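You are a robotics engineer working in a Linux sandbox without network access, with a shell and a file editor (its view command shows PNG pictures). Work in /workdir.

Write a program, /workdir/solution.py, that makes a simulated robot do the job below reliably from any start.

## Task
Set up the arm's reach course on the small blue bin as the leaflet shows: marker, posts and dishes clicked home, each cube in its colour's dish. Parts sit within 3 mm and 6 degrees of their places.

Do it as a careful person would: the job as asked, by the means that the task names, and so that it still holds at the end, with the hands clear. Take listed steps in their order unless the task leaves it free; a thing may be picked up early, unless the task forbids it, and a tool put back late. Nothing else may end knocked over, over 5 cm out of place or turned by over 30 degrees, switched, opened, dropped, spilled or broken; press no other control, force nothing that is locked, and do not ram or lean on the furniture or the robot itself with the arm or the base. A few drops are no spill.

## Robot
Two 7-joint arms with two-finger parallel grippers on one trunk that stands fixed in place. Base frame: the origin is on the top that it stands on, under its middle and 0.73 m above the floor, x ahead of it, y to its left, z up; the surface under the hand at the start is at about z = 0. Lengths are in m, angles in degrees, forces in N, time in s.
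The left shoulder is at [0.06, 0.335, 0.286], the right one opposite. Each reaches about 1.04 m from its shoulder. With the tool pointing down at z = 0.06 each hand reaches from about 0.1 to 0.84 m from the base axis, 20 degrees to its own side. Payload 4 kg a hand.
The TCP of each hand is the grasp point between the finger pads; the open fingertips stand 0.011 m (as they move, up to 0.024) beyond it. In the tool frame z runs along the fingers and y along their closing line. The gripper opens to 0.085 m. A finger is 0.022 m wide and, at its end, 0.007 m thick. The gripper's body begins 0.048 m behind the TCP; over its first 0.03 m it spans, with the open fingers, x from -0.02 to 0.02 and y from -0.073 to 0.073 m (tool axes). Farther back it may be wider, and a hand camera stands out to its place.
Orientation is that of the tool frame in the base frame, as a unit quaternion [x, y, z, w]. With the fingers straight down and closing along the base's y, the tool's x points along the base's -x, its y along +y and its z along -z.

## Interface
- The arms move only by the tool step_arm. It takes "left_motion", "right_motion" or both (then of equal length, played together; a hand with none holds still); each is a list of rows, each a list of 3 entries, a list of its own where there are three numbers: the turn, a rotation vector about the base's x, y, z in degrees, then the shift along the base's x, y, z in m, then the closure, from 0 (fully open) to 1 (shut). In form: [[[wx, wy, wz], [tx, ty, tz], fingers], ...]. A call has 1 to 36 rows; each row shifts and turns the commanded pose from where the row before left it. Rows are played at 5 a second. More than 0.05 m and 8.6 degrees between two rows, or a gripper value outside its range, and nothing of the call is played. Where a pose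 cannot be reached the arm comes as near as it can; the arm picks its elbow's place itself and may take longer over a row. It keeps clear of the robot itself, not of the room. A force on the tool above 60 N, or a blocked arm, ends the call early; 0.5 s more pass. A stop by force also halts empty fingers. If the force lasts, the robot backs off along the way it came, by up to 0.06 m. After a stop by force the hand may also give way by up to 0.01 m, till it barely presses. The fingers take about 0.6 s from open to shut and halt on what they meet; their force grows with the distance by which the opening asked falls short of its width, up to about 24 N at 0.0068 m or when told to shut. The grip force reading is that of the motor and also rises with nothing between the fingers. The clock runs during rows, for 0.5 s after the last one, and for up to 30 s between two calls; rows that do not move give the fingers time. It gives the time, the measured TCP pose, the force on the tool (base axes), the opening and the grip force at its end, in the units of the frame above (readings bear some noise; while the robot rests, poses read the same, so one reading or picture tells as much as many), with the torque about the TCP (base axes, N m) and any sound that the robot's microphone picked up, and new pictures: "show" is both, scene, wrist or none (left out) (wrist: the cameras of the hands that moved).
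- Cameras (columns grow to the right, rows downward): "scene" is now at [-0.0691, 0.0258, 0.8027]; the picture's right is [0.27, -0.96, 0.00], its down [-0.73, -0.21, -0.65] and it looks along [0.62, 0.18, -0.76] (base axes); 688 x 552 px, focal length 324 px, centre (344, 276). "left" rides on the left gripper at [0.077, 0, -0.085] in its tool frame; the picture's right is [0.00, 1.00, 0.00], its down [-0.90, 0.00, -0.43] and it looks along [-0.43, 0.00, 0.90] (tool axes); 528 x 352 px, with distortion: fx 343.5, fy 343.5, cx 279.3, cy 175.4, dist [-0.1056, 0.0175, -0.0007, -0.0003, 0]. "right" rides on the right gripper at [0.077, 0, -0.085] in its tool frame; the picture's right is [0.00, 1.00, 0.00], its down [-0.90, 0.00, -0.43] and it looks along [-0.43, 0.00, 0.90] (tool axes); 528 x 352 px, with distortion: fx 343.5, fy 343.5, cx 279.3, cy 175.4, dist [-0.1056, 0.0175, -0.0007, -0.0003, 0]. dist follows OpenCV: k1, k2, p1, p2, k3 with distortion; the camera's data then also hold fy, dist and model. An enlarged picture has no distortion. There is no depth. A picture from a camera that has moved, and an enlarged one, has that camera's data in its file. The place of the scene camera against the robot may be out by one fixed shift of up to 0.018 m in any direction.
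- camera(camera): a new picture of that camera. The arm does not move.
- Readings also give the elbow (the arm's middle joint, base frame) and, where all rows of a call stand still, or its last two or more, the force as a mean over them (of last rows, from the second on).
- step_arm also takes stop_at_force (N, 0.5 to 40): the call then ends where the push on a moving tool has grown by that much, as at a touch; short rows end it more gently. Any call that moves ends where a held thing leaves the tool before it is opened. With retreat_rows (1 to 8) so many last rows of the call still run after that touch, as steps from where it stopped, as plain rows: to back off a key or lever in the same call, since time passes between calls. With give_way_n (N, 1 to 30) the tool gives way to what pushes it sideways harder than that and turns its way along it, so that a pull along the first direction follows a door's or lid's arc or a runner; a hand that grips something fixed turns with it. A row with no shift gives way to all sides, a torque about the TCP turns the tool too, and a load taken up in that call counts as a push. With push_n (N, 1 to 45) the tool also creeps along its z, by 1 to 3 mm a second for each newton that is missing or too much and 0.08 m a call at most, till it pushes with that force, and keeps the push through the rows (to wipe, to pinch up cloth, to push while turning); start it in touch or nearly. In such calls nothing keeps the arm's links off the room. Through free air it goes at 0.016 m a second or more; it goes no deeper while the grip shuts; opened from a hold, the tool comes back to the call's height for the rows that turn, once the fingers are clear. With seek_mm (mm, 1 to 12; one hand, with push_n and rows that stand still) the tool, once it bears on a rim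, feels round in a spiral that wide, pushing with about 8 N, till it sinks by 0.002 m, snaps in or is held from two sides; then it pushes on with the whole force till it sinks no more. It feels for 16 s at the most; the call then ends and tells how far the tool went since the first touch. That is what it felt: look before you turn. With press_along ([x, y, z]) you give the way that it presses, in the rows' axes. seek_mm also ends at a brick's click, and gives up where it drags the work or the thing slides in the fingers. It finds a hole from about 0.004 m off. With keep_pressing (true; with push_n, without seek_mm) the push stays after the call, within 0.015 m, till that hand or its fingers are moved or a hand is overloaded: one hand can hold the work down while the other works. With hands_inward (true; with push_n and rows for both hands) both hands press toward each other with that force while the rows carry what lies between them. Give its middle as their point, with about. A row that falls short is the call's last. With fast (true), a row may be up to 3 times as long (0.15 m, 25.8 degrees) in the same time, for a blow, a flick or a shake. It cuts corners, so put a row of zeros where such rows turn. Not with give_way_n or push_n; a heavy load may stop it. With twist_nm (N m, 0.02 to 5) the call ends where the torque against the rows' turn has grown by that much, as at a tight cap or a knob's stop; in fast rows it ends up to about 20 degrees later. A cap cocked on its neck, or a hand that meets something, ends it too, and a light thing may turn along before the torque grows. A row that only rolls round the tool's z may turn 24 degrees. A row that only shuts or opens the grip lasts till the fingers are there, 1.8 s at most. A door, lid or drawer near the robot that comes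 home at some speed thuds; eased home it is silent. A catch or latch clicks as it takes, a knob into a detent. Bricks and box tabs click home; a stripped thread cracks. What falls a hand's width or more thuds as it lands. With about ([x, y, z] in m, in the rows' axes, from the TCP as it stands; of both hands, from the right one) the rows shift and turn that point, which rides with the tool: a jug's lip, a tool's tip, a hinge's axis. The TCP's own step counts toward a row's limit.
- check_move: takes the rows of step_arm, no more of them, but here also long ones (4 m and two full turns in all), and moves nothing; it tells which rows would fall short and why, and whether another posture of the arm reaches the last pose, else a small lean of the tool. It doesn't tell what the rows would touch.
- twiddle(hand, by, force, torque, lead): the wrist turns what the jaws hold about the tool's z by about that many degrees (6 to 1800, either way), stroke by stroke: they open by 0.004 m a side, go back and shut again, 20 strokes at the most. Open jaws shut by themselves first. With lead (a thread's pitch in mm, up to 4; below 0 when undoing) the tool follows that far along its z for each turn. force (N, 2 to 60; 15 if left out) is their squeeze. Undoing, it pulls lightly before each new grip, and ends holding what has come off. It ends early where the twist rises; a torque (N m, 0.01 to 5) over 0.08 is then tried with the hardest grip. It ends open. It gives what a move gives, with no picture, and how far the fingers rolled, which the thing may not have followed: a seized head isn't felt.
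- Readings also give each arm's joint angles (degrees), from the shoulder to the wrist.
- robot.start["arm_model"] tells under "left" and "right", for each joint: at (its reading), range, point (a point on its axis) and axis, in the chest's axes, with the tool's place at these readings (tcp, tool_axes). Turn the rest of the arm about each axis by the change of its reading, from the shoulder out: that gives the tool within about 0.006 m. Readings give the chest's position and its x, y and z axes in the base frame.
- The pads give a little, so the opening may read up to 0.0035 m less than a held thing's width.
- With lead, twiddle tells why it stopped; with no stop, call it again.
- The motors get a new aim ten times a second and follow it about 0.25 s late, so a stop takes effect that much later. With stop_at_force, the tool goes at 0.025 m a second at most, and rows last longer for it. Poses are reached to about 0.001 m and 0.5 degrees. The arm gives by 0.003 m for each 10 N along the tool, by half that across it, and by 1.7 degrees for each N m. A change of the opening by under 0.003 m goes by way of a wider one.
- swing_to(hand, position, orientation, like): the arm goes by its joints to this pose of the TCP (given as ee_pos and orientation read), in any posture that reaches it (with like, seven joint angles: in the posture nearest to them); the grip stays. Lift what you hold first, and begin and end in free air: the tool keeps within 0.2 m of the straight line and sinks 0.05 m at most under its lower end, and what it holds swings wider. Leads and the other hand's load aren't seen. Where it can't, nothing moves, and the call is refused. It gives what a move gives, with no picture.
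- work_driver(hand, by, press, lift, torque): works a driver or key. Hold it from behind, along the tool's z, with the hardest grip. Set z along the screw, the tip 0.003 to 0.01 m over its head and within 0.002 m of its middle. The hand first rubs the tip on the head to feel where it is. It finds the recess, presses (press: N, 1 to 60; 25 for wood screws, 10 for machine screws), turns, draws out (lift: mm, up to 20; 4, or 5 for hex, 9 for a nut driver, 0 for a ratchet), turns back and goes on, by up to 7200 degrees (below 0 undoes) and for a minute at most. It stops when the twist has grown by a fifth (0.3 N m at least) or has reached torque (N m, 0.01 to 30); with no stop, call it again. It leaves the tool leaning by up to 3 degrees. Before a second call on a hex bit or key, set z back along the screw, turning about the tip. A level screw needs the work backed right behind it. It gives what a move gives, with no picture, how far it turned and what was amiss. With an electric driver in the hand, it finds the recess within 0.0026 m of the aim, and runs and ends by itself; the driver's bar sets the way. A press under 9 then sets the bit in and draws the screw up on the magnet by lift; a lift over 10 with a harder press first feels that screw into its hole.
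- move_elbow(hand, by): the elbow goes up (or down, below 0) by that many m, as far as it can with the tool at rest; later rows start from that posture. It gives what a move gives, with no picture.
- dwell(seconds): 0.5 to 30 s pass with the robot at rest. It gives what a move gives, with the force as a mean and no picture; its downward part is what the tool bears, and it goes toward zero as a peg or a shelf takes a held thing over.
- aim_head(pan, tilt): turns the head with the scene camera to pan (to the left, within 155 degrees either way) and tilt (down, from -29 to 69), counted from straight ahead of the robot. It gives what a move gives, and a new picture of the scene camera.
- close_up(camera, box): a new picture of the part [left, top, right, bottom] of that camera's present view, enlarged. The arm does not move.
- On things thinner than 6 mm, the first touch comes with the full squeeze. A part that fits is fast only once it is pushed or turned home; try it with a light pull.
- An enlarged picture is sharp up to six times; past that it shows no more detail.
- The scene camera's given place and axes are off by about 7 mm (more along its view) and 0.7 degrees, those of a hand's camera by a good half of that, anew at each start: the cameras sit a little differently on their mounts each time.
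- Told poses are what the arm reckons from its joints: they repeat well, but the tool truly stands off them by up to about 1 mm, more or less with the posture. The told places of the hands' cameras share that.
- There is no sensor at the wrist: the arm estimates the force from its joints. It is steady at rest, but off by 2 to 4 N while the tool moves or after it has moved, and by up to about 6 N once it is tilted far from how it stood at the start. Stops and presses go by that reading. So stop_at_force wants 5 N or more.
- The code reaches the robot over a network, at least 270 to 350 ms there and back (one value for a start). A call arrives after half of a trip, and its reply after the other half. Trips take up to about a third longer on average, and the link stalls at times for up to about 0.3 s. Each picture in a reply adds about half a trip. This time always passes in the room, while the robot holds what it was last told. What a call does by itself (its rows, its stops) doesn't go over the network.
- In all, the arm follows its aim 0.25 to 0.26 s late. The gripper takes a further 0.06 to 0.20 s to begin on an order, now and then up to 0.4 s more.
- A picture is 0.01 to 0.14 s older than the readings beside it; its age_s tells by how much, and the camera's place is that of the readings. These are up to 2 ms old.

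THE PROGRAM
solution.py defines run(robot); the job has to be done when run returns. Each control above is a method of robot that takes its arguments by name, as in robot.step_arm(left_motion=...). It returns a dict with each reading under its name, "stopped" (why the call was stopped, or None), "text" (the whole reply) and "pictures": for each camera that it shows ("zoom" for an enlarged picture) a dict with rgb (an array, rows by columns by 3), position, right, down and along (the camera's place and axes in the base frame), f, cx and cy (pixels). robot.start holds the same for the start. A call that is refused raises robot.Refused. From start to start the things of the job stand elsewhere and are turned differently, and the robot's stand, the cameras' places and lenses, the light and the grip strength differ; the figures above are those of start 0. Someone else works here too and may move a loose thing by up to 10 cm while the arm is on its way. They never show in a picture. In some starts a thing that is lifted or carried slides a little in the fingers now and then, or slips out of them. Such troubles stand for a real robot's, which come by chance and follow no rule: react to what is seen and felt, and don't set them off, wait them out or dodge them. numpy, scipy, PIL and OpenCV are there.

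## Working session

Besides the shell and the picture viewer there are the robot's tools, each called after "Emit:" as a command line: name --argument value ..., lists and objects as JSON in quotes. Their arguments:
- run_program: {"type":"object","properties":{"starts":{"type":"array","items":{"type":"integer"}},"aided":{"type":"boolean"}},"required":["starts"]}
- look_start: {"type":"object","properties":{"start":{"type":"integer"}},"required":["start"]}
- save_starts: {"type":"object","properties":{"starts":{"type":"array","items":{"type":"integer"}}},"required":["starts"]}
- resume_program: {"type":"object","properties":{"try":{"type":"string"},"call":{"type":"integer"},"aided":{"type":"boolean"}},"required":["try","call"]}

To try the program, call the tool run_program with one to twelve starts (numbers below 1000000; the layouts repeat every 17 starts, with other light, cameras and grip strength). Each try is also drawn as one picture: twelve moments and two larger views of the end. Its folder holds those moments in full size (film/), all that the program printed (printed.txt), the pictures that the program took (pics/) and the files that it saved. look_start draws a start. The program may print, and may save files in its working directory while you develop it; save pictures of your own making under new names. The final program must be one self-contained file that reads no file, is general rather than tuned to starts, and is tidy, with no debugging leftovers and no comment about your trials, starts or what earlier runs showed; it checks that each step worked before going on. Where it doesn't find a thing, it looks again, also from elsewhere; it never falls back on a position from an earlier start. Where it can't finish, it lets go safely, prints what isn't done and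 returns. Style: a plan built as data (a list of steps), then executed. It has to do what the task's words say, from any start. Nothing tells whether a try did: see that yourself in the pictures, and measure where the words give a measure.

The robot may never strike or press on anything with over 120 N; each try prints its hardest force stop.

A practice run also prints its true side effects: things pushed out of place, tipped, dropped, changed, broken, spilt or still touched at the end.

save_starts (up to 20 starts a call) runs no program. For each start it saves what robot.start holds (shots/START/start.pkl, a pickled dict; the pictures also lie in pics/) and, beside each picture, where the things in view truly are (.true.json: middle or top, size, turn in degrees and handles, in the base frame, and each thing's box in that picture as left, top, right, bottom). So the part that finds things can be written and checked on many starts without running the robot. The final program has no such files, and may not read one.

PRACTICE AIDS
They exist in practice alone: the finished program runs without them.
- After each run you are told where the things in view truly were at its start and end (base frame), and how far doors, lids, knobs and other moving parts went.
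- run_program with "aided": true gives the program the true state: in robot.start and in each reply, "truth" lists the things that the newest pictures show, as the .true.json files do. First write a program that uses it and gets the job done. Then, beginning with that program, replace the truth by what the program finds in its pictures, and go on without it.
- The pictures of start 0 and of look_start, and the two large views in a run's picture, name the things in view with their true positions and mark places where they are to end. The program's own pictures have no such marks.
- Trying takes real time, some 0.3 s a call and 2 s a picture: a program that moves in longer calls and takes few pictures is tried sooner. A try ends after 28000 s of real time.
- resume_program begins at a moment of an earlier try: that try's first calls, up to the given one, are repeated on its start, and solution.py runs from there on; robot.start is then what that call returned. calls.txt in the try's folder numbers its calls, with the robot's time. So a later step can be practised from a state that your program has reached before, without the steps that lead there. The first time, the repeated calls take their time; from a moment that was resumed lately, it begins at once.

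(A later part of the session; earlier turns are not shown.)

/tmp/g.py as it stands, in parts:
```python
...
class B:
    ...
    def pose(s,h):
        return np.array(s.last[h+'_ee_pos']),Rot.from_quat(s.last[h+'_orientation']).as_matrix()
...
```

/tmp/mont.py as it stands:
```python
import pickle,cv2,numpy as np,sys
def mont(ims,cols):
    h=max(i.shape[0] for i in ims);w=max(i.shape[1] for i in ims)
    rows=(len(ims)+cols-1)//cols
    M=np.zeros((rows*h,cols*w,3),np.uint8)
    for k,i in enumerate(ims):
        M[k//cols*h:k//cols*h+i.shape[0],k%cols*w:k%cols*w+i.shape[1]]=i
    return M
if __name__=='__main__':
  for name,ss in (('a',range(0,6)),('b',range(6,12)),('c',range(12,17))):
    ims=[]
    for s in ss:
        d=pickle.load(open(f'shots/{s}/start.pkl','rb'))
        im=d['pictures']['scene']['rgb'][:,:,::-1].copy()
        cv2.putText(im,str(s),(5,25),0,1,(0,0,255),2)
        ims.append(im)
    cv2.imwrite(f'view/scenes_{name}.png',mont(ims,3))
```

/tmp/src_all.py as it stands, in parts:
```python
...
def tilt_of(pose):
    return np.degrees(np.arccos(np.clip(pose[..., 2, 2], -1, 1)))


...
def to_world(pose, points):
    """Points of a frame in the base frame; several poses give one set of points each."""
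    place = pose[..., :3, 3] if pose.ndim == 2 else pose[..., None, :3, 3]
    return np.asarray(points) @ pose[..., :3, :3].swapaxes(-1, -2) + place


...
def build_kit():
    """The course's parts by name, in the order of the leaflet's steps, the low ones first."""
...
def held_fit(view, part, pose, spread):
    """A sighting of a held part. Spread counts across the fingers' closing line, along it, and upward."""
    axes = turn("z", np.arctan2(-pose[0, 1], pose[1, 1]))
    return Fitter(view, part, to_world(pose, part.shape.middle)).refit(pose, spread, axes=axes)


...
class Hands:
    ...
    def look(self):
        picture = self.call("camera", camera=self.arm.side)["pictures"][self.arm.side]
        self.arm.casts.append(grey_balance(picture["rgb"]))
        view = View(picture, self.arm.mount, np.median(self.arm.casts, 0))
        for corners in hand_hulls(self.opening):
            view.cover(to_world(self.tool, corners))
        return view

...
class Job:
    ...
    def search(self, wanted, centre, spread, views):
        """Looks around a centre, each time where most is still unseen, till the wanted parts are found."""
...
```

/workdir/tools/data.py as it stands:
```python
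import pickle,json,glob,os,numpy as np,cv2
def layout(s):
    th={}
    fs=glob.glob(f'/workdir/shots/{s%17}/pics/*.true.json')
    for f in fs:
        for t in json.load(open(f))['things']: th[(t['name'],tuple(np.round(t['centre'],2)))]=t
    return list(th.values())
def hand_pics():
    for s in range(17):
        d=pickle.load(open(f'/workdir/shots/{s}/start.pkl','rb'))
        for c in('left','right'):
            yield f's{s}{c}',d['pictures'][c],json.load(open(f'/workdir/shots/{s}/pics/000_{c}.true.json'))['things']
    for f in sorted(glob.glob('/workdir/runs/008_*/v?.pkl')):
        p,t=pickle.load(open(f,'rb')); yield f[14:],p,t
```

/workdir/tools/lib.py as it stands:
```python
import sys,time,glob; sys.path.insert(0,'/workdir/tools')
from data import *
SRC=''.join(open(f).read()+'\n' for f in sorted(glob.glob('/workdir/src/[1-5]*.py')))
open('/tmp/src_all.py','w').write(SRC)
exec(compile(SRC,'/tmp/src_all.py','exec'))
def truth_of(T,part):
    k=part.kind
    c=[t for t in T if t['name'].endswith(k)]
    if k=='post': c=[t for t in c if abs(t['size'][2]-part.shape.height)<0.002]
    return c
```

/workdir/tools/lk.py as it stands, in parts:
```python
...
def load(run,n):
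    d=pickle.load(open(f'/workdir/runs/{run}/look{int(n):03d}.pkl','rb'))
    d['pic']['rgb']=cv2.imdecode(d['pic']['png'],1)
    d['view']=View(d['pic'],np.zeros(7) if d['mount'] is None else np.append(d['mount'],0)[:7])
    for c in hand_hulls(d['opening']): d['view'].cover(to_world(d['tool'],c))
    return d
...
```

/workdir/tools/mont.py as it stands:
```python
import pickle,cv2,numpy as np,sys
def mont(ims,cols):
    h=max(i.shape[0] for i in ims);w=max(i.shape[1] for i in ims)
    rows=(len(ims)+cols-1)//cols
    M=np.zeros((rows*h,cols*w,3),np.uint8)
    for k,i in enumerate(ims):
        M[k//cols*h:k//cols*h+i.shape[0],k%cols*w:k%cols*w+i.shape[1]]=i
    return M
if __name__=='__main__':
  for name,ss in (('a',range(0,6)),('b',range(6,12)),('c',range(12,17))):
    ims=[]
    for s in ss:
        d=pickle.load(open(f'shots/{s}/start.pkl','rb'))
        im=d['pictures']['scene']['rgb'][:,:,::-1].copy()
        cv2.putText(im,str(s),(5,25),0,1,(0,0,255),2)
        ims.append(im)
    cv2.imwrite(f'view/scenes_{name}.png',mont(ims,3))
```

```bash
cd /workdir && cat src/90_dev.py; cat tools/summ.py; cat tools/lk.py; cat tools/build.py; ls runs
```

```text
# ================================================================ DEV HOOKS
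import pickle as _pk, time as _time, copy as _copy, traceback as _tb
_LOG = open("log.txt", "w", buffering=1)
_J = {}
def _log(*a):
    print("%6.1f" % _J["job"].hands.state["t"] if "job" in _J else "", *a, file=_LOG)
def _mm(v): return np.round(np.asarray(v) * 1000, 1).tolist()
def _truth(part, pose):
    if pose is None: return "nopose"
    T = _J["job"].hands.state.get("truth") or []
    c = [t for t in T if t["name"].endswith(part.kind)]
    m = to_world(pose, [0, 0, part.shape.height / 2])
    if not c: return "at%s tilt%.1f" % (np.round(m, 3).tolist(), tilt_of(pose))
    t = min(c, key=lambda t: np.linalg.norm(m - t["centre"]))
    y = " dyaw%.0f" % ((np.degrees(yaw_of(pose)) - t["yaw"] + 45) % 90 - 45) if part.kind == "cube" else ""
    return "at%s err%s tilt%.1f/%s%s" % (np.round(m, 3).tolist(), _mm(m - t["centre"]), tilt_of(pose), t["tilt"], y)
def _wrap(cls, name):
    def deco(f):
        old = getattr(cls, name)
        setattr(cls, name, lambda self, *a, **k: f(old, self, *a, **k))
    return deco
@_wrap(Job, "__init__")
def _(old, self, robot):
    old(self, robot); _J["job"] = self; _J["n"] = 0; _J["calls"] = 0
@_wrap(Hands, "call")
def _(old, self, control, **k):
    _J["calls"] += 1
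    try:
        r = old(self, control, **k)
    except self.robot.Refused as e:
        _log("   REFUSED", control, str(e)[:200]); raise
    if "pictures" in r and r["pictures"]: _J["pic"] = r["pictures"]
    s = self.arm.side
    if (r.get("stopped") and k.get("stop_at_force") not in (FEEL, CLICK, STIFF)) or r.get("heard") not in (None, "snap"):
        went = [l.split(":")[1].strip() for l in r["text"].split("\n") if "went since" in l]
        _log("   #%d" % _J["calls"], control, {a: b for a, b in k.items() if a in ("push_n", "stop_at_force")}, str(r.get("stopped"))[:90], "heard", r.get("heard"), went, "F", r.get(s + "_force"), "w", r.get(s + "_grip_width"))
    elif "short" in r.get("text", ""):
        _log("   #%d" % _J["calls"], control, [l for l in r["text"].split("\n") if "short" in l])
    return r
@_wrap(Hands, "swing")
def _(old, self, pose, joints):
    old(self, pose, joints)
    d = np.degrees(np.abs(self.joints() - joints).max())
    if d > 12: _log("   swing posture differs", np.degrees(joints).round(), np.degrees(self.joints()).round())
@_wrap(Hands, "look")
def _(old, self):
    v = old(self); _J["n"] += 1
    p = dict(_J["pic"][self.arm.side]); p["png"] = cv2.imencode(".png", p.pop("rgb"))[1]
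    w = self.world
    _pk.dump(dict(pic=p, truth=self.state.get("truth"), mount=self.arm.mount, tool=self.tool, opening=self.opening, held=self.held and self.held.name, grip=self.grip,
                  plate=w.plate, leaflet=w.leaflet, seated=[q.name for q in w.parts.values() if q.seated], parts={q.name: (q.pose, q.score, q.home) for q in (w.holder, *w.parts.values())}, call=_J["calls"], side=self.arm.side), open("look%03d.pkl" % _J["n"], "wb"))
    _log("  look%03d #%d" % (_J["n"], _J["calls"]))
    return v
@_wrap(Hands, "set_opening")
def _(old, self, o):
    old(self, o)
    if o == 0: _log("   closed", self.opening, self.state[self.arm.side + "_grasp_force"], self.state[self.arm.side + "_force"])
@_wrap(Job, "calibrate")
def _(old, self):
    old(self); m = self.hands.arm.mount
    _log("calibrated", self.hands.arm.side, _mm(m[:3]), np.degrees(m[3:6]).round(2), "sag", _mm(m[6]), "plate", self.world.plate[:3, 3].round(4), np.degrees(yaw_of(self.world.plate)).round(2))
@_wrap(Job, "find_leaflet")
def _(old, self):
    old(self); L = self.world.leaflet
    _log("leaflet", None if L is None else (L[:2, 3].round(3), np.degrees(yaw_of(L)).round()))
@_wrap(Job, "find_parts")
def _(old, self):
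    old(self)
    _log("parts", [(p.name, round(float(p.score), 2), None if p.pose is None else p.middle.round(2).tolist() + [round(float(tilt_of(p.pose)))]) for p in (self.world.holder, *self.world.parts.values())])
@_wrap(Job, "choose_move")
def _(old, self, part):
    m = old(self, part)
    _log(" move", part.name, m.arm.side, "lean%.0f cost%.1f spare%d" % (np.degrees(np.arctan2(m.grip[0, 2], -m.grip[2, 2])), m.cost, m.spare * 1000), "" if m.place is None else "SIDE %s" % m.place[:3, 3].round(2))
    return m
@_wrap(Job, "aim")
def _(old, self, part, move, limit):
    before = part.middle; m = old(self, part, move, limit)
    _log("   aim", "ok" if m else "REPLAN", "s%.2f" % part.score, _truth(part, part.pose), "moved", None if part.pose is None else _mm(part.middle - before))
    return m
def _inhand(self, part):
    h = self.hands; T = [t for t in (h.state.get("truth") or []) if t["name"].endswith(part.kind)]
    if not T: return ""
    pose = h.tool @ h.grip; m = to_world(pose, [0, 0, part.shape.height / 2]); t = min(T, key=lambda t: np.linalg.norm(m - t["centre"]))
    return "true-est(part axes)%s tilt%.1f/%s" % (_mm((t["centre"] - m) @ pose[:3, :3]), tilt_of(pose), t["tilt"])
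@_wrap(Job, "note_grip")
def _(old, self, part):
    g = self.hands.grip; _J["fits"] = []; old(self, part)
    _log("   noted", _J["fits"], _mm(to_local(g, self.hands.grip[:3, 3])), _inhand(self, part))
@_wrap(Job, "note_settling")
def _(old, self, part, view):
    g = self.hands.grip; old(self, part, view)
    if g is not self.hands.grip: _log("   SETTLED", _mm(to_local(g, self.hands.grip[:3, 3])), _inhand(self, part))
@_wrap(Job, "grip_higher")
def _(old, self, part):
    _log("   REGRIP", _inhand(self, part)); old(self, part)
@_wrap(Job, "slide")
def _(old, self, part):
    _J["fits"] = []; s = old(self, part)
    _log("   slide", _J["fits"], "slid%.1f" % (1000 * s), _inhand(self, part))
    return s
@_wrap(Fitter, "fit")
def _(old, self, *a, **k):
    s = old(self, *a, **k); _J.setdefault("fits", []).append(round(float(s.score), 2)); return s
@_wrap(Job, "check_plate")
def _(old, self, view):
    b = self.world.plate; ok = old(self, view); p = self.world.plate
    _log("   plate", ok, len(match_holes(view, p)[0]), _mm(p[:3, 3] - b[:3, 3]), "%.2f" % np.degrees(yaw_of(p) - yaw_of(b)), "z%.4f" % p[2, 3])
    return ok
@_wrap(Hands, "push")
def _(old, self, target, force, **k):
    part = self.held; before = self.tool; old(self, target, force, **k)
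    if part is not None and self.tool[2, 3] > 0.12:
        _log("   pushed", force, "SNAP" if part.seated else "-", "before", _mm((before - target)[:2, 3]), "vs landing", _mm((self.tool @ self.grip)[:3, 3] - self.world.landing(part)[:3, 3]), "" if self.state["stopped"] else "nostop")
@_wrap(Job, "measure")
def _(old, self, part, view, *c, **k):
    _J["fits"] = []; ok = old(self, part, view, *c, **k)
    _log("   base" if c else "   sits", part.name, ok, _J["fits"], np.round(np.array(self.world.offset(part)) * [1000, 1], 1).tolist() if part.pose is not None else None, _truth(part, part.pose))
    return ok
@_wrap(Part, "lose")
def _(old, self, *a, **k):
    _log("   LOST", self.name, "score%.2f" % self.score); old(self, *a, **k)
_execute = execute
def execute(job, step):
    if step.arguments and step.arguments[0].home: return True
    if _J.get("stop"): return True
    _log("==", step.title, "#%d" % _J["calls"], "cpu%.0f" % _time.process_time())
    def action(job, *a):
        try: return step.action(job, *a)
        except (Setback, job.hands.robot.Refused) as e:
            _log("!! SETBACK", e); _J["setbacks"] = _J.get("setbacks", 0) + 1
            if _J["setbacks"] >= MAX_SETBACKS: _J["stop"] = True
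            raise
    try:
        ok = _execute(job, step._replace(action=action))
    except Exception:
        _log(_tb.format_exc()); raise
    if step.title == STOP_AFTER: _J["stop"] = True
    return ok
"""summ.py RUN : compact summary of a batch"""
import sys,re; sys.path.insert(0,'/workdir/tools')
from lib import *
def judge(T):
    """T: truth things at the end -> offsets from the places in the plate's frame"""
    pl=[t for t in T if t['name']=='small bin lid'][0]; W=World(build_kit())
    best=None
    for flip in (0,180,.4,-.4,180.4,179.6):
        W.plate=level_pose(*pl['centre'][:2],PLATE_TOP,np.radians(pl['yaw']+flip)); out=[]
        for p in W.parts.values():
            g=to_world(W.goal(p),[0,0,p.shape.height/2]); c=[t for t in T if t['name'].endswith(p.kind)]
            if not c: out.append((p.name,999,0,0)); continue
            t=min(c,key=lambda t:np.linalg.norm(g-t['centre']))
            out.append((p.name,1000*np.linalg.norm(g-t['centre']),t.get('tilt',0),abs((t.get('yaw',pl['yaw'])-pl['yaw']+45)%90-45) if p.kind=='cube' else 0))
        if best is None or sum(o[1] for o in out)<sum(o[1] for o in best): best=out
    return best
if __name__=='__main__':
  for d in sorted(glob.glob(f'/workdir/runs/{sys.argv[1]}_*'),key=lambda d:int(d.split('start')[1])):
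    L=open(d+'/log.txt').read().split('\n'); L=[l for l in L if l.strip()]
    n=lambda k:sum(k in l for l in L)
    print('##',d[14:],'t',L[-1][:6],'looks',n('  look'),'moves',n(' move '),'side',n('SIDE'),'probes',n('pushed'),'slidelooks',n('   slide'),'replan',n('REPLAN'),'lost',n('LOST'),'right' if n('calibrated right') else '')
    step=''
    for l in L:
        if '==' in l: step=l.split('==')[1].split('#')[0].replace('put in the ','').strip()
        if any(k in l for k in('SETBACK','Error','REFUSED','SIDE','SETTLED','REGRIP','posture differs','short by')) or ('heard' in l and 'heard None' not in l and 'heard snap' not in l): print('   ',step,'|',re.sub(r'stopped in row . \(\w+ hand\): ','',l)[:170])
    fs=sorted(glob.glob(d+'/look*.pkl'))
    for f in fs[::-1][:6]:
        T=pickle.load(open(f,'rb'))['truth']
        if T and any(t['name']=='small bin lid' for t in T) and sum(t['name'].endswith('cube') for t in T)>=3:
            print('    end',f[-7:-4],' '.join('%s%s:%.1f/%d%s'%(o[0][0],o[0].split()[1][0].upper(),o[1],o[2],'/%d'%o[3] if 'cube' in o[0] else '') for o in judge(T))); break
"""show look pickles: lk.py out cols zoom run n n n ..."""
import sys; sys.path.insert(0,'/workdir/tools')
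from lib import *
from mont import mont
def load(run,n):
    d=pickle.load(open(f'/workdir/runs/{run}/look{int(n):03d}.pkl','rb'))
    d['pic']['rgb']=cv2.imdecode(d['pic']['png'],1)
    d['view']=View(d['pic'],np.zeros(7) if d['mount'] is None else np.append(d['mount'],0)[:7])
    for c in hand_hulls(d['opening']): d['view'].cover(to_world(d['tool'],c))
    return d
if __name__=='__main__':
    out,cols,zoom,run=sys.argv[1],int(sys.argv[2]),float(sys.argv[3]),sys.argv[4]
    ims=[]
    for n in sys.argv[5:]:
        if '_' in n: run=n; continue
        d=load(run,n); im=d['pic']['rgb'][...,::-1].copy()
        if zoom>1:
            h,w=im.shape[:2]; cw,ch=int(w/zoom),int(h/zoom); x0=279-cw//2; y0=min(h-ch,max(0,235-ch//2))
            im=cv2.resize(im[y0:y0+ch,x0:x0+cw],(w,h),interpolation=cv2.INTER_CUBIC)
        cv2.putText(im,f'{run[-7:]} {n}',(3,14),0,0.5,(0,0,255),1); ims.append(im)
    cv2.imwrite(out,mont(ims,cols))
class _R: Refused=KeyError
def restore(run,n):
    d=load(run,n); s=int(run.split('start')[1])%17
    r=_R(); r.start=pickle.load(open(f'/workdir/shots/{s}/start.pkl','rb'))
    J=Job(r); W=J.world; H=J.hands; W.stay_high=False; W.plate=d['plate']; W.leaflet=d['leaflet']
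    for q in (W.holder,*W.parts.values()):
        q.pose,q.score,q.home=d['parts'][q.name]; q.seated=q.home or q.name in d.get('seated',())
        if q.pose is not None and q.score>SURE: W.table_spots.append(q.middle)
    for a in H.arms: H.state={**H.state,a.side+'_joint angles':np.degrees(a.inverse((d['tool'] if a.side==d['side'] else a.parking)[None])[0][0])}
    a=[a for a in H.arms if a.side==d['side']][0]; a.mount=np.zeros(7) if d['mount'] is None else np.append(d['mount'],0)[:7]; a.calibrated=True
    H.state.update({a.side+'_ee_pos':d['tool'][:3,3]+a.mount[6]*UP,a.side+'_orientation':Rotation.from_matrix(d['tool'][:3,:3]).as_quat(),a.side+'_grip_width':d['opening']})
    H.select(a)
    if d['held']: H.held,H.grip=W.parts[d['held']],d['grip']
    return J,d
import sys,glob
src='\n'.join(open(f).read() for f in sorted(glob.glob('/workdir/src/[1-5]*.py')))
if len(sys.argv)>1:
    src+=open('/workdir/src/90_dev.py').read()+'MAX_SETBACKS=%s\nSTOP_AFTER=%r\n'%(sys.argv[1],sys.argv[2] if len(sys.argv)>2 else None)
    if len(sys.argv)>3: src+=open(sys.argv[3]).read()
compile(src,'solution.py','exec'); open('/workdir/solution.py','w').write(src); print(len(src.split('\n')),'lines')
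002_start1
003_start0
004_start0
004_start13
004_start6
005_start14
006_start14
007_start0
008_start19
008_start20
008_start21
008_start22
008_start24
008_start25
009_start0
009_start12
009_start2
009_start6
010_start0
010_start1
010_start12
010_start6
011_start0
011_start35
011_start37
011_start44
012_start44
013_start30
013_start31
013_start42
013_start54
```

```bash
cd /workdir && for d in runs/011_* runs/012_* runs/013_*; do echo "## $d"; awk '/==/{if(s!="")printf "%s:%d  ", s, n; s=$6 substr($7,1,1); n=0} /pushed/{n++} END{print ""}' $d/log.txt; done; OMP_NUM_THREADS=1 python3 tools/summ.py 013 | cut -c1-200
```

```text
## runs/011_start0
#0c:0  stand#:0  #11c:0  startm:1  yellowp:3  greenp:2  orangep:6  pinkp:1  yellowd:2  greend:3  oranged:3  pinkd:2  yellowc:1  greenc:1  orangec:2  pinkc:1  #296c:0  
## runs/011_start35
#0c:0  stand#:0  #9c:0  startm:1  yellowp:1  greenp:2  orangep:2  pinkp:3  yellowd:21  greend:3  oranged:3  pinkd:3  yellowc:2  greenc:2  orangec:1  pinkc:1  #414c:0  
## runs/011_start37
#0c:0  
## runs/011_start44
#0c:0  stand#:0  #10c:0  startm:61  yellowp:2  greenp:3  orangep:1  pinkp:1  yellowd:2  greend:4  oranged:2  pinkd:2  yellowc:1  greenc:2  orangec:3  pinkc:1  #437c:0  
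## runs/012_start44
## runs/013_start30
#0c:0  stand#:0  #12c:0  startm:1  yellowp:2  greenp:1  orangep:1  pinkp:1  yellowd:2  greend:3  oranged:4  pinkd:0  yellowc:1  
## runs/013_start31
#0c:0  stand#:0  #8c:0  startm:5  yellowp:19  greenp:3  orangep:2  pinkp:1  
## runs/013_start42
#0c:0  stand#:0  #8c:0  startm:1  yellowp:2  greenp:1  orangep:2  pinkp:1  yellowd:2  greend:3  oranged:3  pinkd:2  yellowc:1  greenc:1  orangec:1  pinkc:1  #324c:0  
## runs/013_start54
#0c:0  stand#:0  #13c:0  startm:1  yellowp:2  greenp:2  orangep:21  pinkp:2  yellowd:2  greend:3  oranged:3  pinkd:3  yellowc:1  greenc:1  orangec:2  pinkc:2  #415c:0  
## 013_start30 t 1114.4 looks 178 moves 15 side 0 probes 16 slidelooks 2 replan 0 lost 1 right
    orange dish |  417.1    SETTLED [2.0, -0.0, 0.0] true-est(part axes)[-2.6, 0.5, 0.2] tilt0.0/0
    pink dish |  458.5 !! SETBACK the pink dish slipped out of the fingers
    pink dish |  609.2 !! SETBACK the pink dish was not found
    pink dish |  749.2 !! SETBACK the pink dish was not found
    pink dish |  875.8 !! SETBACK the pink dish was not found
    pink dish | 1010.1 !! SETBACK the pink dish was not found
    green cube | 1065.9 !! SETBACK the hand was stopped on its way
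    green cube | 1077.8 !! SETBACK the hand was stopped on its way
    green cube | 1089.8 !! SETBACK the hand was stopped on its way
    green cube | 1102.0 !! SETBACK the hand was stopped on its way
    green cube | 1114.4 !! SETBACK the hand was stopped on its way
    end 173 sM:0.9/0 yP:0.8/0 gP:0.8/1 oP:0.7/0 pP:0.9/0 yD:0.8/0 gD:0.8/1 oD:0.7/0 pD:65.6/0 yC:1.0/0/1 gC:102.9/0/1 oC:96.1/0/1 pC:151.4/0/1
## 013_start31 t  870.8 looks 85 moves 17 side 2 probes 30 slidelooks 0 replan 5 lost 1 
    start marker |  166.6    REGRIP true-est(part axes)[-0.9, 0.1, 13.6] tilt0.6/179
    start marker |  173.6 !! SETBACK the start marker does not click
    start marker |  199.8  move start marker left lean140 cost8.1 spare16 SIDE [ 0.33 -0.12  0.02]
    yellow post |  304.0  move yellow post left lean-110 cost5.9 spare16 SIDE [ 0.54 -0.03  0.03]
    yellow post |  359.7    REFUSED swing_to it found no way there; nothing moved
    yellow post |  393.8    REGRIP true-est(part axes)[1.8, -0.2, 11.1] tilt1.5/35
    yellow post |  401.5 !! SETBACK the yellow post does not click
    yellow post |  487.6 !! SETBACK the yellow post cannot be lined up with its place
    yellow post |  493.6    REFUSED swing_to it found no way there; nothing moved
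    yellow post |  561.1    REGRIP true-est(part axes)[8.8, -0.6, 6.4] tilt1.2/51
    yellow post |  567.9 !! SETBACK the yellow post does not click
    yellow post |  611.3    REFUSED swing_to it found no way there; nothing moved
    yellow post |  645.5    REGRIP true-est(part axes)[2.1, -0.6, 12.2] tilt1.9/35
    yellow post |  652.3 !! SETBACK the yellow post does not click
    yellow post |  721.4    REGRIP true-est(part axes)[0.3, 0.3, 6.5] tilt1.4/180
    yellow post |  729.0 !! SETBACK the yellow post does not click
    yellow dish |  870.8 !! SETBACK the yellow post is not in its place
    yellow dish |  870.8 !! SETBACK the yellow post is not in its place
    yellow dish |  870.8 !! SETBACK the yellow post is not in its place
    yellow dish |  870.8 !! SETBACK the yellow post is not in its place
    yellow dish |  870.8 !! SETBACK the yellow post is not in its place
    end 085 sM:1.9/0 yP:91.9/0 gP:1.4/0 oP:1.3/0 pP:1.8/1 yD:368.6/0 gD:297.7/0 oD:316.9/0 pD:278.4/0 yC:312.1/0/21 gC:263.8/0/21 oC:333.0/0/35 pC:298.2/0/35
## 013_start42 t  675.0 looks 98 moves 16 side 1 probes 21 slidelooks 0 replan 1 lost 2 
    start marker |  105.9 !! SETBACK the start marker slipped out of the fingers
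    start marker |  111.5  move start marker left lean140 cost10.2 spare16 SIDE [ 0.27 -0.02  0.02]
    end 098 sM:0.9/0 yP:0.8/0 gP:0.8/0 oP:1.0/0 pP:0.9/0 yD:0.8/1 gD:0.8/1 oD:1.0/0 pD:0.1/0 yC:1.0/1/0 gC:1.5/1/0 oC:0.5/0/0 pC:1.7/0/0
## 013_start54 t  899.4 looks 119 moves 16 side 2 probes 45 slidelooks 19 replan 0 lost 1 
    orange post |  305.3 !! SETBACK the orange post does not go into its seat
    green cube |  592.4  move green cube left lean-21 cost5.0 spare20 SIDE [ 0.06 -0.17  0.04]
    orange cube |  741.5    swing posture differs [ 86.   1.  -0. 103.  20.  76.  88.] [ 66.   2. -20. 102.  21.  77.  88.]
    pink cube |  758.6 !! SETBACK the pink cube cannot be reached
    pink cube |  766.2  move pink cube left lean42 cost8.2 spare20 SIDE [0.41 0.28 0.04]
    end 119 sM:2.1/0 yP:1.6/0 gP:1.1/0 oP:1.6/0 pP:1.4/0 yD:1.6/0 gD:1.1/0 oD:0.7/0 pD:1.4/0 yC:0.7/0/0 gC:3.4/0/1 oC:2.5/0/0 pC:2.2/0/0awk: fatal: cannot open file `runs/012_start44/log.txt' for reading: No such file or directory
```

```bash
cd /workdir && awk '/== put in the orange post/,/== put in the pink post/' runs/013_start54/log.txt | cut -c1-170 | head -70; echo; for d in runs/011_start0 runs/011_start35 runs/013_start30 runs/013_start42 runs/013_start54; do echo "## $d"; grep -E "==|pushed|noted" $d/log.txt | cut -c8-150 | awk '/==/{n=0} {n++; if(n<=5) print}' | head -44; done | head -150
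```

```text
 203.6 == put in the orange post #91 cpu17
 203.6  move orange post left lean0 cost0.3 spare16 
 208.4   look030 #94
 208.4    aim ok s0.97 at[0.179, -0.109, 0.045] err[-2.3, 0.3, 0.0] tilt0.0/0 moved [-0.2, -1.0, 0.0]
 213.1   look031 #96
 213.1    aim ok s0.97 at[0.178, -0.109, 0.045] err[-2.7, 0.3, 0.0] tilt0.0/0 moved [-0.4, -0.0, 0.0]
 217.0    closed 0.0147 34.6 [0.3, 0.4, 0.4]
 217.0   look032 #99
 217.0    noted [0.68, 0.7] [-0.5, 2.7, -0.0] true-est(part axes)[1.4, -3.0, -0.0] tilt0.0/1
 222.1   look033 #102
 222.1    plate True 10 [0.0, 0.6, 0.0] 0.08 z0.1330
 226.8   look034 #104
 226.8    plate True 8 [-0.9, -0.3, 0.0] 0.02 z0.1330
 231.2    pushed 17 - before [-0.5, 0.5] vs landing [-0.3, -0.1, 11.9] 
 231.2   look035 #107
 231.2    slide [0.8, 0.79] slid0.3 true-est(part axes)[1.1, -2.9, 0.1] tilt0.2/1
 235.4    pushed 17 - before [-0.2, 0.5] vs landing [-0.0, -1.5, 11.9] 
 235.4   look036 #110
 235.4    slide [0.84, 0.66] slid0.6 true-est(part axes)[1.7, -2.7, 0.1] tilt0.3/2
 239.5    pushed 17 - before [-0.1, 0.2] vs landing [-0.2, 2.0, 11.7] 
 239.5   look037 #113
 239.5    slide [0.68, 0.69] slid0.0 true-est(part axes)[1.0, -3.2, 0.3] tilt0.3/2
 243.6    pushed 17 - before [0.0, 0.0] vs landing [-1.0, -1.7, 11.9] 
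 243.6   look038 #116
 243.6    slide [0.74, 0.72] slid0.0 true-est(part axes)[1.7, -2.9, 0.1] tilt0.1/2
 247.7    pushed 17 - before [-0.5, 0.1] vs landing [1.1, -0.9, 11.8] 
 247.7   look039 #119
 247.7    slide [0.75, 0.74] slid0.0 true-est(part axes)[1.0, -2.5, 0.2] tilt0.0/3
 251.9    pushed 17 - before [0.2, 0.8] vs landing [-1.1, 0.6, 11.8] 
 251.9   look040 #122
 251.9    slide [0.76, 0.76] slid0.2 true-est(part axes)[1.4, -2.9, 0.2] tilt0.0/3
 256.2    pushed 17 - before [-0.6, 0.4] vs landing [0.6, 1.4, 11.9] 
 256.2   look041 #125
 256.2    slide [0.78, 0.76] slid0.1 true-est(part axes)[0.9, -2.3, 0.1] tilt0.3/3
 260.1    pushed 17 - before [0.6, -0.2] vs landing [-0.1, -2.2, 11.7] 
 260.1   look042 #128
 260.1    slide [0.71, 0.71] slid0.2 true-est(part axes)[1.4, -2.7, 0.3] tilt0.3/3
 264.3    pushed 17 - before [-0.6, 0.2] vs landing [1.6, -1.8, 11.7] 
 264.3   look043 #131
 264.3    slide [0.76, 0.76] slid0.3 true-est(part axes)[1.1, -2.3, 0.3] tilt0.3/4
 268.4    pushed 17 - before [0.5, 0.4] vs landing [-1.4, 1.7, 11.8] 
 268.4   look044 #134
 268.4    slide [0.66, 0.65] slid0.0 true-est(part axes)[1.4, -3.0, 0.2] tilt0.3/4
 272.4    pushed 17 - before [-0.5, 0.1] vs landing [-0.3, 2.2, 11.9] 
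 272.4   look045 #137
 272.4    slide [0.71, 0.72] slid0.5 true-est(part axes)[0.9, -3.1, 0.1] tilt0.3/4
 276.3    pushed 17 - before [0.8, 1.4] vs landing [-1.6, -0.9, 11.9] 
 276.3   look046 #140
 276.3    slide [0.71, 0.68] slid0.4 true-est(part axes)[1.8, -2.5, 0.1] tilt0.4/4
 280.3    pushed 17 - before [-0.6, -0.1] vs landing [1.7, 0.6, 11.6] 
 280.3   look047 #143
 280.3    slide [0.62, 0.6] slid0.0 true-est(part axes)[0.6, -2.8, 0.4] tilt0.2/4
 284.3    pushed 17 - before [-0.5, 0.1] vs landing [1.1, -2.8, 11.8] 
 284.3   look048 #146
 284.3    slide [0.74, 0.73] slid0.9 true-est(part axes)[1.1, -2.8, 0.2] tilt0.3/4
 288.5    pushed 17 - before [0.3, 0.6] vs landing [-0.6, 3.8, 11.8] 
 288.5   look049 #149
 288.5    slide [0.68, 0.67] slid0.9 true-est(part axes)[1.2, -2.2, 0.2] tilt0.4/4
 292.8    pushed 17 - before [-0.4, -0.5] vs landing [-1.4, -2.9, 11.8] 
 292.8   look050 #152
 292.8    slide [0.64, 0.67] slid0.0 true-est(part axes)[1.4, -2.3, 0.2] tilt0.4/5
 297.0    pushed 17 - before [-0.5, 1.4] vs landing [2.6, -0.6, 11.8] 
 297.0   look051 #155
 297.0    slide [0.66, 0.63] slid0.8 true-est(part axes)[1.7, -2.1, 0.2] tilt0.4/4
 301.2    pushed 17 - before [-0.8, 0.5] vs landing [-3.0, 1.0, 11.9] 
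 301.2   look052 #158
 301.2    slide [0.66, 0.6] slid0.8 true-est(part axes)[1.3, -3.0, 0.1] tilt0.4/5
 305.3    pushed 17 - before [-0.3, 0.6] vs landing [1.5, 1.6, 11.8] 
 305.3   look053 #161
 305.3    slide [0.61, 0.64] slid0.0 true-est(part axes)[0.9, -3.1, 0.2] tilt0.6/4

## runs/011_start0
== find the bin #0 cpu0
== find the leaflet's stand #5 cpu1
== find the parts #11 cpu2
== put in the start marker #26 cpu8
   noted [0.61, 0.26] [-0.2, 1.0, 0.0] true-est(part axes)[-0.7, -0.7, -0.0] tilt0.0/2
   pushed 17 SNAP before [0.3, -0.1] vs landing [0.8, -0.2, -0.4] 
== put in the yellow post #44 cpu9
   noted [0.9, 0.92] [-0.1, -0.1, -0.0] true-est(part axes)[-0.7, -0.2, -0.0] tilt0.0/0
   pushed 17 - before [-0.2, 0.9] vs landing [-0.3, -1.2, 3.3] 
   pushed 17 SNAP before [-0.3, -1.4] vs landing [-0.0, -1.3, -0.2] 
   pushed 17 SNAP before [0.0, 0.0] vs landing [-0.0, -1.2, 0.1] 
== put in the green post #67 cpu11
   noted [0.67, 0.53] [-0.1, -0.4, 0.0] true-est(part axes)[0.0, 0.4, 0.0] tilt0.0/0
   pushed 17 - before [-0.4, -0.2] vs landing [0.2, -0.1, 2.8] 
   pushed 17 SNAP before [0.3, -0.0] vs landing [0.2, -0.1, -0.4] 
== put in the orange post #87 cpu13
   noted [0.87, 0.89] [-0.0, -0.5, -0.0] true-est(part axes)[-0.4, 0.7, -0.0] tilt0.0/0
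   pushed 17 - before [0.4, 0.2] vs landing [0.9, -0.9, 11.7] 
   pushed 17 - before [-0.5, 0.9] vs landing [-0.3, 2.8, 11.8] 
   pushed 17 - before [0.1, -1.1] vs landing [-0.2, -2.0, 11.7] 
== put in the pink post #118 cpu15
   noted [0.85, 0.85] [0.5, -0.2, 0.0] true-est(part axes)[-0.7, 0.2, 0.0] tilt0.0/0
   pushed 17 SNAP before [-0.7, 0.1] vs landing [0.4, 0.6, -0.1] 
== put in the yellow dish #137 cpu16
   noted [0.8, 0.8] [0.2, -0.1, 0.0] true-est(part axes)[-1.5, 0.2, 0.0] tilt0.0/0
   pushed 6 - before [-0.3, 0.5] vs landing [-0.5, -0.7, 4.3] 
   pushed 17 SNAP before [-0.4, -0.6] vs landing [-0.2, -0.3, -0.4] 
== put in the green dish #156 cpu18
   noted [0.9, 0.92] [0.1, 0.6, 0.0] true-est(part axes)[-1.1, -0.6, -0.0] tilt0.0/0
   pushed 6 - before [0.7, 0.6] vs landing [0.1, 0.2, 5.0] 
   pushed 17 SNAP before [0.2, 0.2] vs landing [0.9, -0.0, -0.1] 
   pushed 17 SNAP before [0.0, 0.0] vs landing [-0.1, -0.2, -0.2] 
== put in the orange dish #178 cpu19
   noted [0.77, 0.74] [0.7, 0.0, -0.0] true-est(part axes)[-2.0, 0.4, -0.0] tilt0.0/1
   pushed 6 - before [0.2, -0.5] vs landing [0.2, -0.5, 4.5] 
   pushed 17 SNAP before [0.4, -0.5] vs landing [0.6, -0.3, 0.0] 
   pushed 17 SNAP before [0.0, 0.0] vs landing [-0.0, -0.8, 0.1] 
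== put in the pink dish #200 cpu20
   noted [0.92] [0.1, 0.5, -0.0] true-est(part axes)[-1.3, -0.2, 0.0] tilt0.0/0
   pushed 6 - before [0.1, 0.1] vs landing [0.6, -0.5, 4.1] 
   pushed 17 SNAP before [0.7, -0.5] vs landing [-0.3, -0.5, -0.1] 
== put in the yellow cube #219 cpu21
   noted [1.0] [-0.2, -0.4, 0.0] true-est(part axes)[-0.4, 0.3, 0.5] tilt0.0/0
   pushed 6 - before [0.1, -0.7] vs landing [0.1, -0.5, 0.4] 
## runs/011_start35
== find the bin #0 cpu0
== find the leaflet's stand #5 cpu1
== find the parts #9 cpu1
== put in the start marker #31 cpu15
   noted [0.7, 0.77] [-1.6, 1.0, 0.0] true-est(part axes)[0.3, -1.3, -0.0] tilt0.0/1
   pushed 17 SNAP before [-0.8, 0.3] vs landing [0.7, 0.6, 0.4] nostop
== put in the yellow post #63 cpu17
   noted [0.8, 0.8] [-0.0, 0.1, -0.0] true-est(part axes)[1.0, -0.1, -0.0] tilt0.0/0
   pushed 17 SNAP before [-1.1, -0.1] vs landing [-0.5, -0.6, 0.0] 
== put in the green post #83 cpu19
   noted [0.62, 0.65] [0.6, -0.5, 0.0] true-est(part axes)[-1.5, 0.3, -0.0] tilt0.0/0
   pushed 17 - before [0.1, -0.0] vs landing [0.3, 0.2, 3.6] 
   pushed 17 SNAP before [-0.1, 0.1] vs landing [0.2, -0.3, -0.5] 
== put in the orange post #103 cpu21
   noted [0.71, 0.76] [-0.1, -0.4, 0.0] true-est(part axes)[0.7, 0.9, 0.0] tilt0.0/1
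   pushed 17 SNAP before [0.6, -0.4] vs landing [1.0, 0.8, -0.1] nostop
   pushed 17 SNAP before [0.0, 0.0] vs landing [0.4, -0.1, 0.1] nostop
== put in the pink post #125 cpu22
   noted [0.78, 0.81] [-0.4, -0.0, 0.0] true-est(part axes)[1.6, 0.8, -0.0] tilt0.0/0
   pushed 17 - before [-0.4, 0.5] vs landing [1.7, 2.5, 4.5] nostop
   pushed 17 SNAP before [1.5, 2.4] vs landing [1.0, 1.2, 1.2] nostop
   pushed 17 SNAP before [0.0, 0.0] vs landing [0.4, 0.5, -0.1] nostop
== put in the yellow dish #150 cpu24
   noted [0.76, 0.77] [0.5, 0.0, 0.0] true-est(part axes)[-1.9, 0.0, -0.0] tilt0.0/0
   pushed 6 - before [-0.0, 0.2] vs landing [0.9, -0.3, 8.7] 
   pushed 6 - before [-0.1, 0.5] vs landing [0.3, 1.6, 8.6] 
   pushed 6 - before [-0.6, 0.5] vs landing [-0.5, -1.6, 8.5] 
== put in the green dish #251 cpu28
   noted [0.81, 0.82] [0.0, 0.0, -0.0] true-est(part axes)[-0.9, -0.1, 0.0] tilt0.0/0
   pushed 6 - before [-0.0, -0.1] vs landing [0.2, 0.0, 5.0] 
   pushed 17 SNAP before [0.3, -0.2] vs landing [0.9, -0.1, -0.4] 
   pushed 17 SNAP before [0.0, 0.0] vs landing [-0.1, -0.3, -0.2] 
== put in the orange dish #272 cpu29
   noted [0.89, 0.9] [0.2, 0.0, -0.0] true-est(part axes)[-0.7, -0.2, -0.0] tilt0.0/0
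   pushed 6 - before [0.4, -0.4] vs landing [-0.2, -0.2, 5.1] 
   pushed 17 SNAP before [-0.3, -0.3] vs landing [1.0, -0.6, 0.1] 
   pushed 17 SNAP before [0.0, 0.0] vs landing [-1.2, -0.3, 0.0] 
== put in the pink dish #302 cpu32
   noted [0.83, 0.82] [0.5, 0.3, 0.0] true-est(part axes)[-1.6, 0.3, -0.0] tilt0.0/1
   noted [0.71, 0.72] [0.8, 0.1, 0.0] true-est(part axes)[-2.0, -0.3, -0.0] tilt0.0/0
   pushed 6 - before [0.2, -0.5] vs landing [0.8, -0.6, 4.5] 
   pushed 17 SNAP before [0.8, -0.7] vs landing [0.6, -0.1, 0.0] 
== put in the yellow cube #336 cpu35
   noted [0.93] [-0.1, 0.1, -0.0] true-est(part axes)[-1.2, -0.3, 0.5] tilt0.0/0
## runs/013_start30
== find the bin #0 cpu0
== find the leaflet's stand #5 cpu1
== find the parts #12 cpu2
== put in the start marker #44 cpu10
   noted [0.61, 0.59] [0.0, 0.3, -0.0] true-est(part axes)[0.1, -0.2, -0.0] tilt0.0/1
   pushed 17 SNAP before [-0.7, 0.3] vs landing [0.7, -0.1, 0.1] 
== put in the yellow post #63 cpu12
   noted [0.76, 0.81] [0.7, -0.1, -0.0] true-est(part axes)[-0.4, 0.1, 0.0] tilt0.0/0
   pushed 17 SNAP before [-0.2, -0.6] vs landing [0.0, -1.5, -0.3] 
   pushed 17 SNAP before [0.0, 0.0] vs landing [-0.6, -1.3, -0.0] 
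== put in the green post #85 cpu13
   noted [0.75, 0.69] [0.4, 0.3, -0.0] true-est(part axes)[-0.0, 0.2, 0.0] tilt0.0/0
   pushed 17 SNAP before [0.4, 0.1] vs landing [-0.2, 0.4, 0.3] 
== put in the orange post #104 cpu15
   noted [0.81, 0.78] [0.4, 0.7, 0.0] true-est(part axes)[-0.4, 0.1, -0.0] tilt0.0/0
   pushed 17 SNAP before [-0.5, -0.4] vs landing [-0.3, 0.3, 0.9] 
== put in the pink post #122 cpu17
   noted [0.83, 0.84] [0.7, 0.3, -0.0] true-est(part axes)[-0.0, -0.7, 0.0] tilt0.0/0
   pushed 17 SNAP before [-0.1, 0.1] vs landing [0.4, 0.0, 0.0] 
== put in the yellow dish #141 cpu18
   noted [0.98] [-0.2, 0.1, 0.0] true-est(part axes)[0.0, 0.1, 0.0] tilt0.0/0
   pushed 6 - before [-0.5, 0.0] vs landing [0.3, -0.5, 2.4] 
   pushed 17 SNAP before [0.2, -0.6] vs landing [0.1, -0.0, 0.0] 
== put in the green dish #160 cpu20
   noted [0.88, 0.88] [0.2, 0.6, -0.0] true-est(part axes)[0.2, -0.5, -0.0] tilt0.0/0
   pushed 6 - before [0.2, 0.1] vs landing [0.2, 0.3, 4.5] 
   pushed 17 SNAP before [0.3, 0.1] vs landing [1.5, -0.1, -0.1] 
   pushed 17 SNAP before [0.0, 0.0] vs landing [-0.9, 0.1, 0.2] 
== put in the orange dish #182 cpu21
   noted [0.8, 0.8] [0.2, -0.4, 0.0] true-est(part axes)[-0.6, -0.1, 0.0] tilt0.0/0
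   pushed 6 - before [0.2, 0.4] vs landing [0.7, 0.1, 11.2] 
   pushed 6 - before [-0.7, -0.1] vs landing [0.6, 1.4, 11.0] 
   pushed 6 - before [-0.2, -0.0] vs landing [-0.6, -1.4, 5.6] 
== put in the pink dish #209 cpu23
   noted [0.94] [-0.4, 0.1, 0.0] true-est(part axes)[0.1, -0.1, 0.0] tilt0.0/0
== put in the yellow cube #443 cpu62
   noted [0.98] [0.3, 0.2, 0.0] true-est(part axes)[0.3, 0.1, 0.5] tilt0.0/0
   pushed 6 - before [0.3, 0.7] vs landing [-0.1, -0.3, 0.2] 
== put in the green cube #464 cpu63
## runs/013_start42
== find the bin #0 cpu0
== find the leaflet's stand #5 cpu1
== find the parts #8 cpu1
== put in the start marker #27 cpu12
   noted [0.67, 0.7] [0.0, -1.2, -0.0] true-est(part axes)[-0.2, 1.5, -0.0] tilt0.0/1
   noted [0.67, 0.7] [0.0, -0.7, 0.3] true-est(part axes)[-0.2, 1.1, -0.5] tilt89.8/90
   pushed 17 SNAP before [-0.4, 0.7] vs landing [0.4, 0.1, -1.0] 
== put in the yellow post #80 cpu29
   noted [0.81, 0.81] [-0.1, 0.7, -0.0] true-est(part axes)[0.3, -0.5, -0.0] tilt0.0/0
   pushed 17 - before [-1.2, 0.1] vs landing [-0.5, -1.4, 2.3] 
   pushed 17 SNAP before [-0.4, -1.2] vs landing [-0.1, -1.2, -0.2] 
== put in the green post #101 cpu31
   noted [0.7, 0.72] [0.8, 0.2, -0.0] true-est(part axes)[-0.7, -0.5, -0.0] tilt0.0/0
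   pushed 17 SNAP before [-0.3, 0.4] vs landing [-0.3, 0.1, 0.8] 
== put in the orange post #120 cpu33
   noted [0.66, 0.67] [-0.1, 0.7, 0.0] true-est(part axes)[-0.8, -0.6, -0.0] tilt0.0/0
   pushed 17 - before [0.1, 0.2] vs landing [-0.2, -0.3, 1.9] 
   pushed 17 SNAP before [-0.0, -0.6] vs landing [-0.2, -0.1, -0.3] 
== put in the pink post #139 cpu34
```

```bash
cd /workdir && cp -r src src_v4 && cat tools/lib.py && cat > tools/t_noted.py <<'EOF'
import sys,re; sys.path.insert(0,'/workdir/tools')
from lk import *
K=build_kit(); res={}
for run in sys.argv[1:]:
    L=open(f'/workdir/runs/{run}/log.txt').read().split('\n')
    for i,l in enumerate(L):
        if 'noted' in l and 'look' in L[i-1]:
            n=int(re.search(r'look(\d+)',L[i-1]).group(1)); d=load(run,n); p=K[d['held']]; pose=d['tool']@d['grip']
            if tilt_of(pose)>5: continue
            T=[t for t in d['truth'] if t['name'].endswith(p.kind)]; m=lambda q:to_world(q,[0,0,p.shape.height/2])
            t=min(T,key=lambda t:np.linalg.norm(m(pose)-t['centre']))
            row=[(t['centre']-m(pose))@pose[:3,:3]]
            sc=[]
            for sp in [(0.003,0.002,0,0,0,0),(0.003,0.0005,0,0,0,0),(0.003,0,0,0,0,0)]:
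                s=held_fit(d['view'],p,pose,sp); row.append((t['centre']-m(s.pose))@pose[:3,:3]); sc.append(s.score)
            res.setdefault((run,p.kind),[]).append(np.array(row)[:,:2]*1000)
            print(run[-7:],n,p.name.ljust(12),np.round(np.array(row)[:,:2]*1000,1).tolist(),np.round(sc,2))
for kind in ('marker','post','dish','cube'):
    a=np.concatenate([v for k,v in res.items() if k[1]==kind]); print(kind,len(a),'rms',np.sqrt((a**2).mean(0)).round(2).tolist())
EOF
OMP_NUM_THREADS=1 python3 tools/t_noted.py 013_start30 013_start31 013_start42 013_start54
```

```text
import sys,time,glob; sys.path.insert(0,'/workdir/tools')
from data import *
SRC=''.join(open(f).read()+'\n' for f in sorted(glob.glob('/workdir/src/[1-5]*.py')))
open('/tmp/src_all.py','w').write(SRC)
exec(compile(SRC,'/tmp/src_all.py','exec'))
def truth_of(T,part):
    k=part.kind
    c=[t for t in T if t['name'].endswith(k)]
    if k=='post': c=[t for t in c if abs(t['size'][2]-part.shape.height)<0.002]
    return c
start30 20 start marker [[0.1, 0.1], [0.1, -0.2], [0.1, -0.0], [0.1, 0.1]] [0.61 0.64 0.6 ]
start30 26 yellow post  [[0.4, -0.1], [-0.2, 0.0], [-0.3, -0.0], [-0.3, -0.1]] [0.75 0.77 0.81]
start30 32 green post   [[0.4, 0.4], [-0.0, 0.2], [-0.1, 0.3], [-0.1, 0.4]] [0.73 0.75 0.78]
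start30 38 orange post  [[0.0, 0.8], [-0.4, 0.1], [-0.4, 0.4], [-0.5, 0.8]] [0.79 0.8  0.57]
start30 44 pink post    [[0.7, -0.4], [-0.0, -0.7], [-0.1, -0.6], [-0.1, -0.4]] [0.84 0.85 0.84]
start30 50 yellow dish  [[-0.2, 0.2], [0.0, 0.1], [0.0, 0.1], [-0.0, 0.2]] [0.97 0.98 0.98]
start30 56 green dish   [[0.4, 0.0], [0.2, -0.5], [0.2, -0.3], [0.3, 0.0]] [0.88 0.9  0.77]
start30 62 orange dish  [[-0.4, -0.5], [-0.6, -0.1], [-0.6, -0.3], [-0.6, -0.5]] [0.8  0.78 0.78]
start30 70 pink dish    [[-0.2, 0.0], [0.2, -0.1], [0.2, -0.0], [0.1, 0.0]] [0.94 0.93 0.9 ]
start30 170 yellow cube  [[0.6, 0.3], [0.3, 0.1], [0.3, 0.3], [0.3, 0.3]] [0.98 0.98 0.96]
start31 70 green post   [[-3.1, 0.1], [-0.1, -0.3], [-0.1, -0.2], [-0.2, 0.1]] [0.51 0.48 0.38]
start31 76 orange post  [[0.1, -0.5], [-0.1, -0.7], [-0.1, -0.7], [-0.3, -0.5]] [0.74 0.74 0.67]
start31 82 pink post    [[0.3, -0.2], [0.5, -1.1], [0.5, -1.1], [-0.4, -0.2]] [0.85 0.89 0.52]
start42 12 start marker [[-0.2, 0.4], [-0.2, 1.6], [-0.2, 1.6], [-0.2, 0.4]] [0.73 0.69 0.62]
start42 24 yellow post  [[0.1, 0.2], [0.3, -0.5], [0.3, -0.5], [0.2, 0.2]] [0.84 0.81 0.61]
start42 30 green post   [[0.0, -0.3], [-0.7, -0.5], [-0.7, -0.4], [-0.6, -0.3]] [0.7  0.71 0.71]
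start42 36 orange post  [[-0.8, 0.1], [-0.8, -0.6], [-0.5, -0.3], [-0.3, 0.1]] [0.66 0.66 0.52]
start42 42 pink post    [[-0.2, 0.4], [-0.2, 0.5], [-0.2, 0.5], [-0.2, 0.4]] [0.82 0.8  0.83]
start42 51 yellow dish  [[-0.6, 0.2], [-0.6, 0.7], [-0.6, 0.5], [-0.6, 0.2]] [1.   0.95 0.88]
start42 57 green dish   [[-1.1, -0.3], [-1.0, -0.5], [-1.1, -0.5], [-1.0, -0.3]] [0.97 0.97 0.95]
start42 63 orange dish  [[-0.6, 0.5], [-0.8, -0.1], [-0.8, 0.1], [-0.7, 0.5]] [0.7  0.67 0.56]
start42 69 pink dish    [[-0.3, -0.0], [-0.4, -0.1], [-0.4, -0.0], [-0.4, -0.0]] [0.98 0.98 0.98]
start42 75 yellow cube  [[0.2, 0.2], [0.1, -0.1], [0.1, 0.2], [0.1, 0.2]] [0.93 0.99 0.99]
start42 81 green cube   [[-1.2, 0.5], [-0.3, 1.0], [-0.4, 0.6], [-0.3, 0.5]] [0.94 0.95 0.94]
start42 87 orange cube  [[-1.0, 0.2], [-1.1, -0.3], [-1.1, 0.1], [-1.1, 0.2]] [0.99 0.98 0.98]
start42 93 pink cube    [[-0.4, 0.3], [-0.5, 0.7], [-0.3, 0.4], [-0.3, 0.3]] [0.91 0.92 0.89]
start54 14 start marker [[1.1, -0.3], [0.9, -0.8], [0.9, -0.4], [0.8, -0.3]] [0.65 0.66 0.64]
start54 20 yellow post  [[1.6, -0.4], [1.5, -1.1], [1.1, -0.6], [1.0, -0.4]] [0.6  0.62 0.58]
start54 26 green post   [[0.2, -0.3], [0.4, -1.8], [0.4, -1.8], [0.8, -0.3]] [0.62 0.64 0.49]
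start54 32 orange post  [[0.9, -0.4], [1.3, -3.0], [0.4, -1.9], [0.3, -0.4]] [0.69 0.63 0.42]
start54 56 orange post  [[1.2, -0.2], [0.4, -1.7], [0.4, -1.6], [0.0, -0.2]] [0.7  0.71 0.45]
start54 62 pink post    [[0.9, 0.2], [-0.3, -1.4], [-0.3, -1.3], [-0.2, 0.2]] [0.71 0.7  0.41]
start54 68 yellow dish  [[-0.1, -0.4], [-1.9, -2.2], [1.1, -0.4], [1.0, -0.4]] [0.71 0.72 0.73]
start54 74 green dish   [[-0.8, -0.5], [-0.8, -1.6], [-0.8, -1.5], [-0.8, -0.5]] [0.86 0.83 0.56]
start54 80 orange dish  [[-0.6, 0.1], [-1.0, -1.0], [-0.9, 0.0], [-0.7, 0.1]] [0.69 0.65 0.65]
start54 86 pink dish    [[-0.4, -0.4], [-0.0, -1.3], [-0.1, -1.2], [-0.1, -0.4]] [0.77 0.78 0.67]
start54 92 yellow cube  [[-0.7, -0.4], [-1.1, -2.0], [-0.8, -0.4], [-0.8, -0.4]] [0.96 0.7  0.69]
start54 100 green cube   [[-1.5, 0.6], [-1.9, -0.2], [-1.8, -0.1], [-1.9, 0.6]] [0.85 0.85 0.74]
start54 106 orange cube  [[-1.1, -0.2], [-1.2, -1.5], [-1.2, -1.2], [-1.2, -0.2]] [0.79 0.75 0.58]
start54 115 pink cube    [[-0.0, 0.3], [-0.1, -0.3], [-0.1, 0.2], [-0.1, 0.3]] [0.83 0.79 0.76]
marker 3 rms [[0.67, 0.28], [0.55, 1.04], [0.54, 0.94], [0.48, 0.28]]
post 16 rms [[1.02, 0.36], [0.62, 1.17], [0.44, 0.95], [0.43, 0.36]]
dish 12 rms [[0.55, 0.32], [0.82, 0.97], [0.68, 0.63], [0.63, 0.32]]
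cube 9 rms [[0.88, 0.37], [0.94, 0.94], [0.88, 0.51], [0.88, 0.37]]
```

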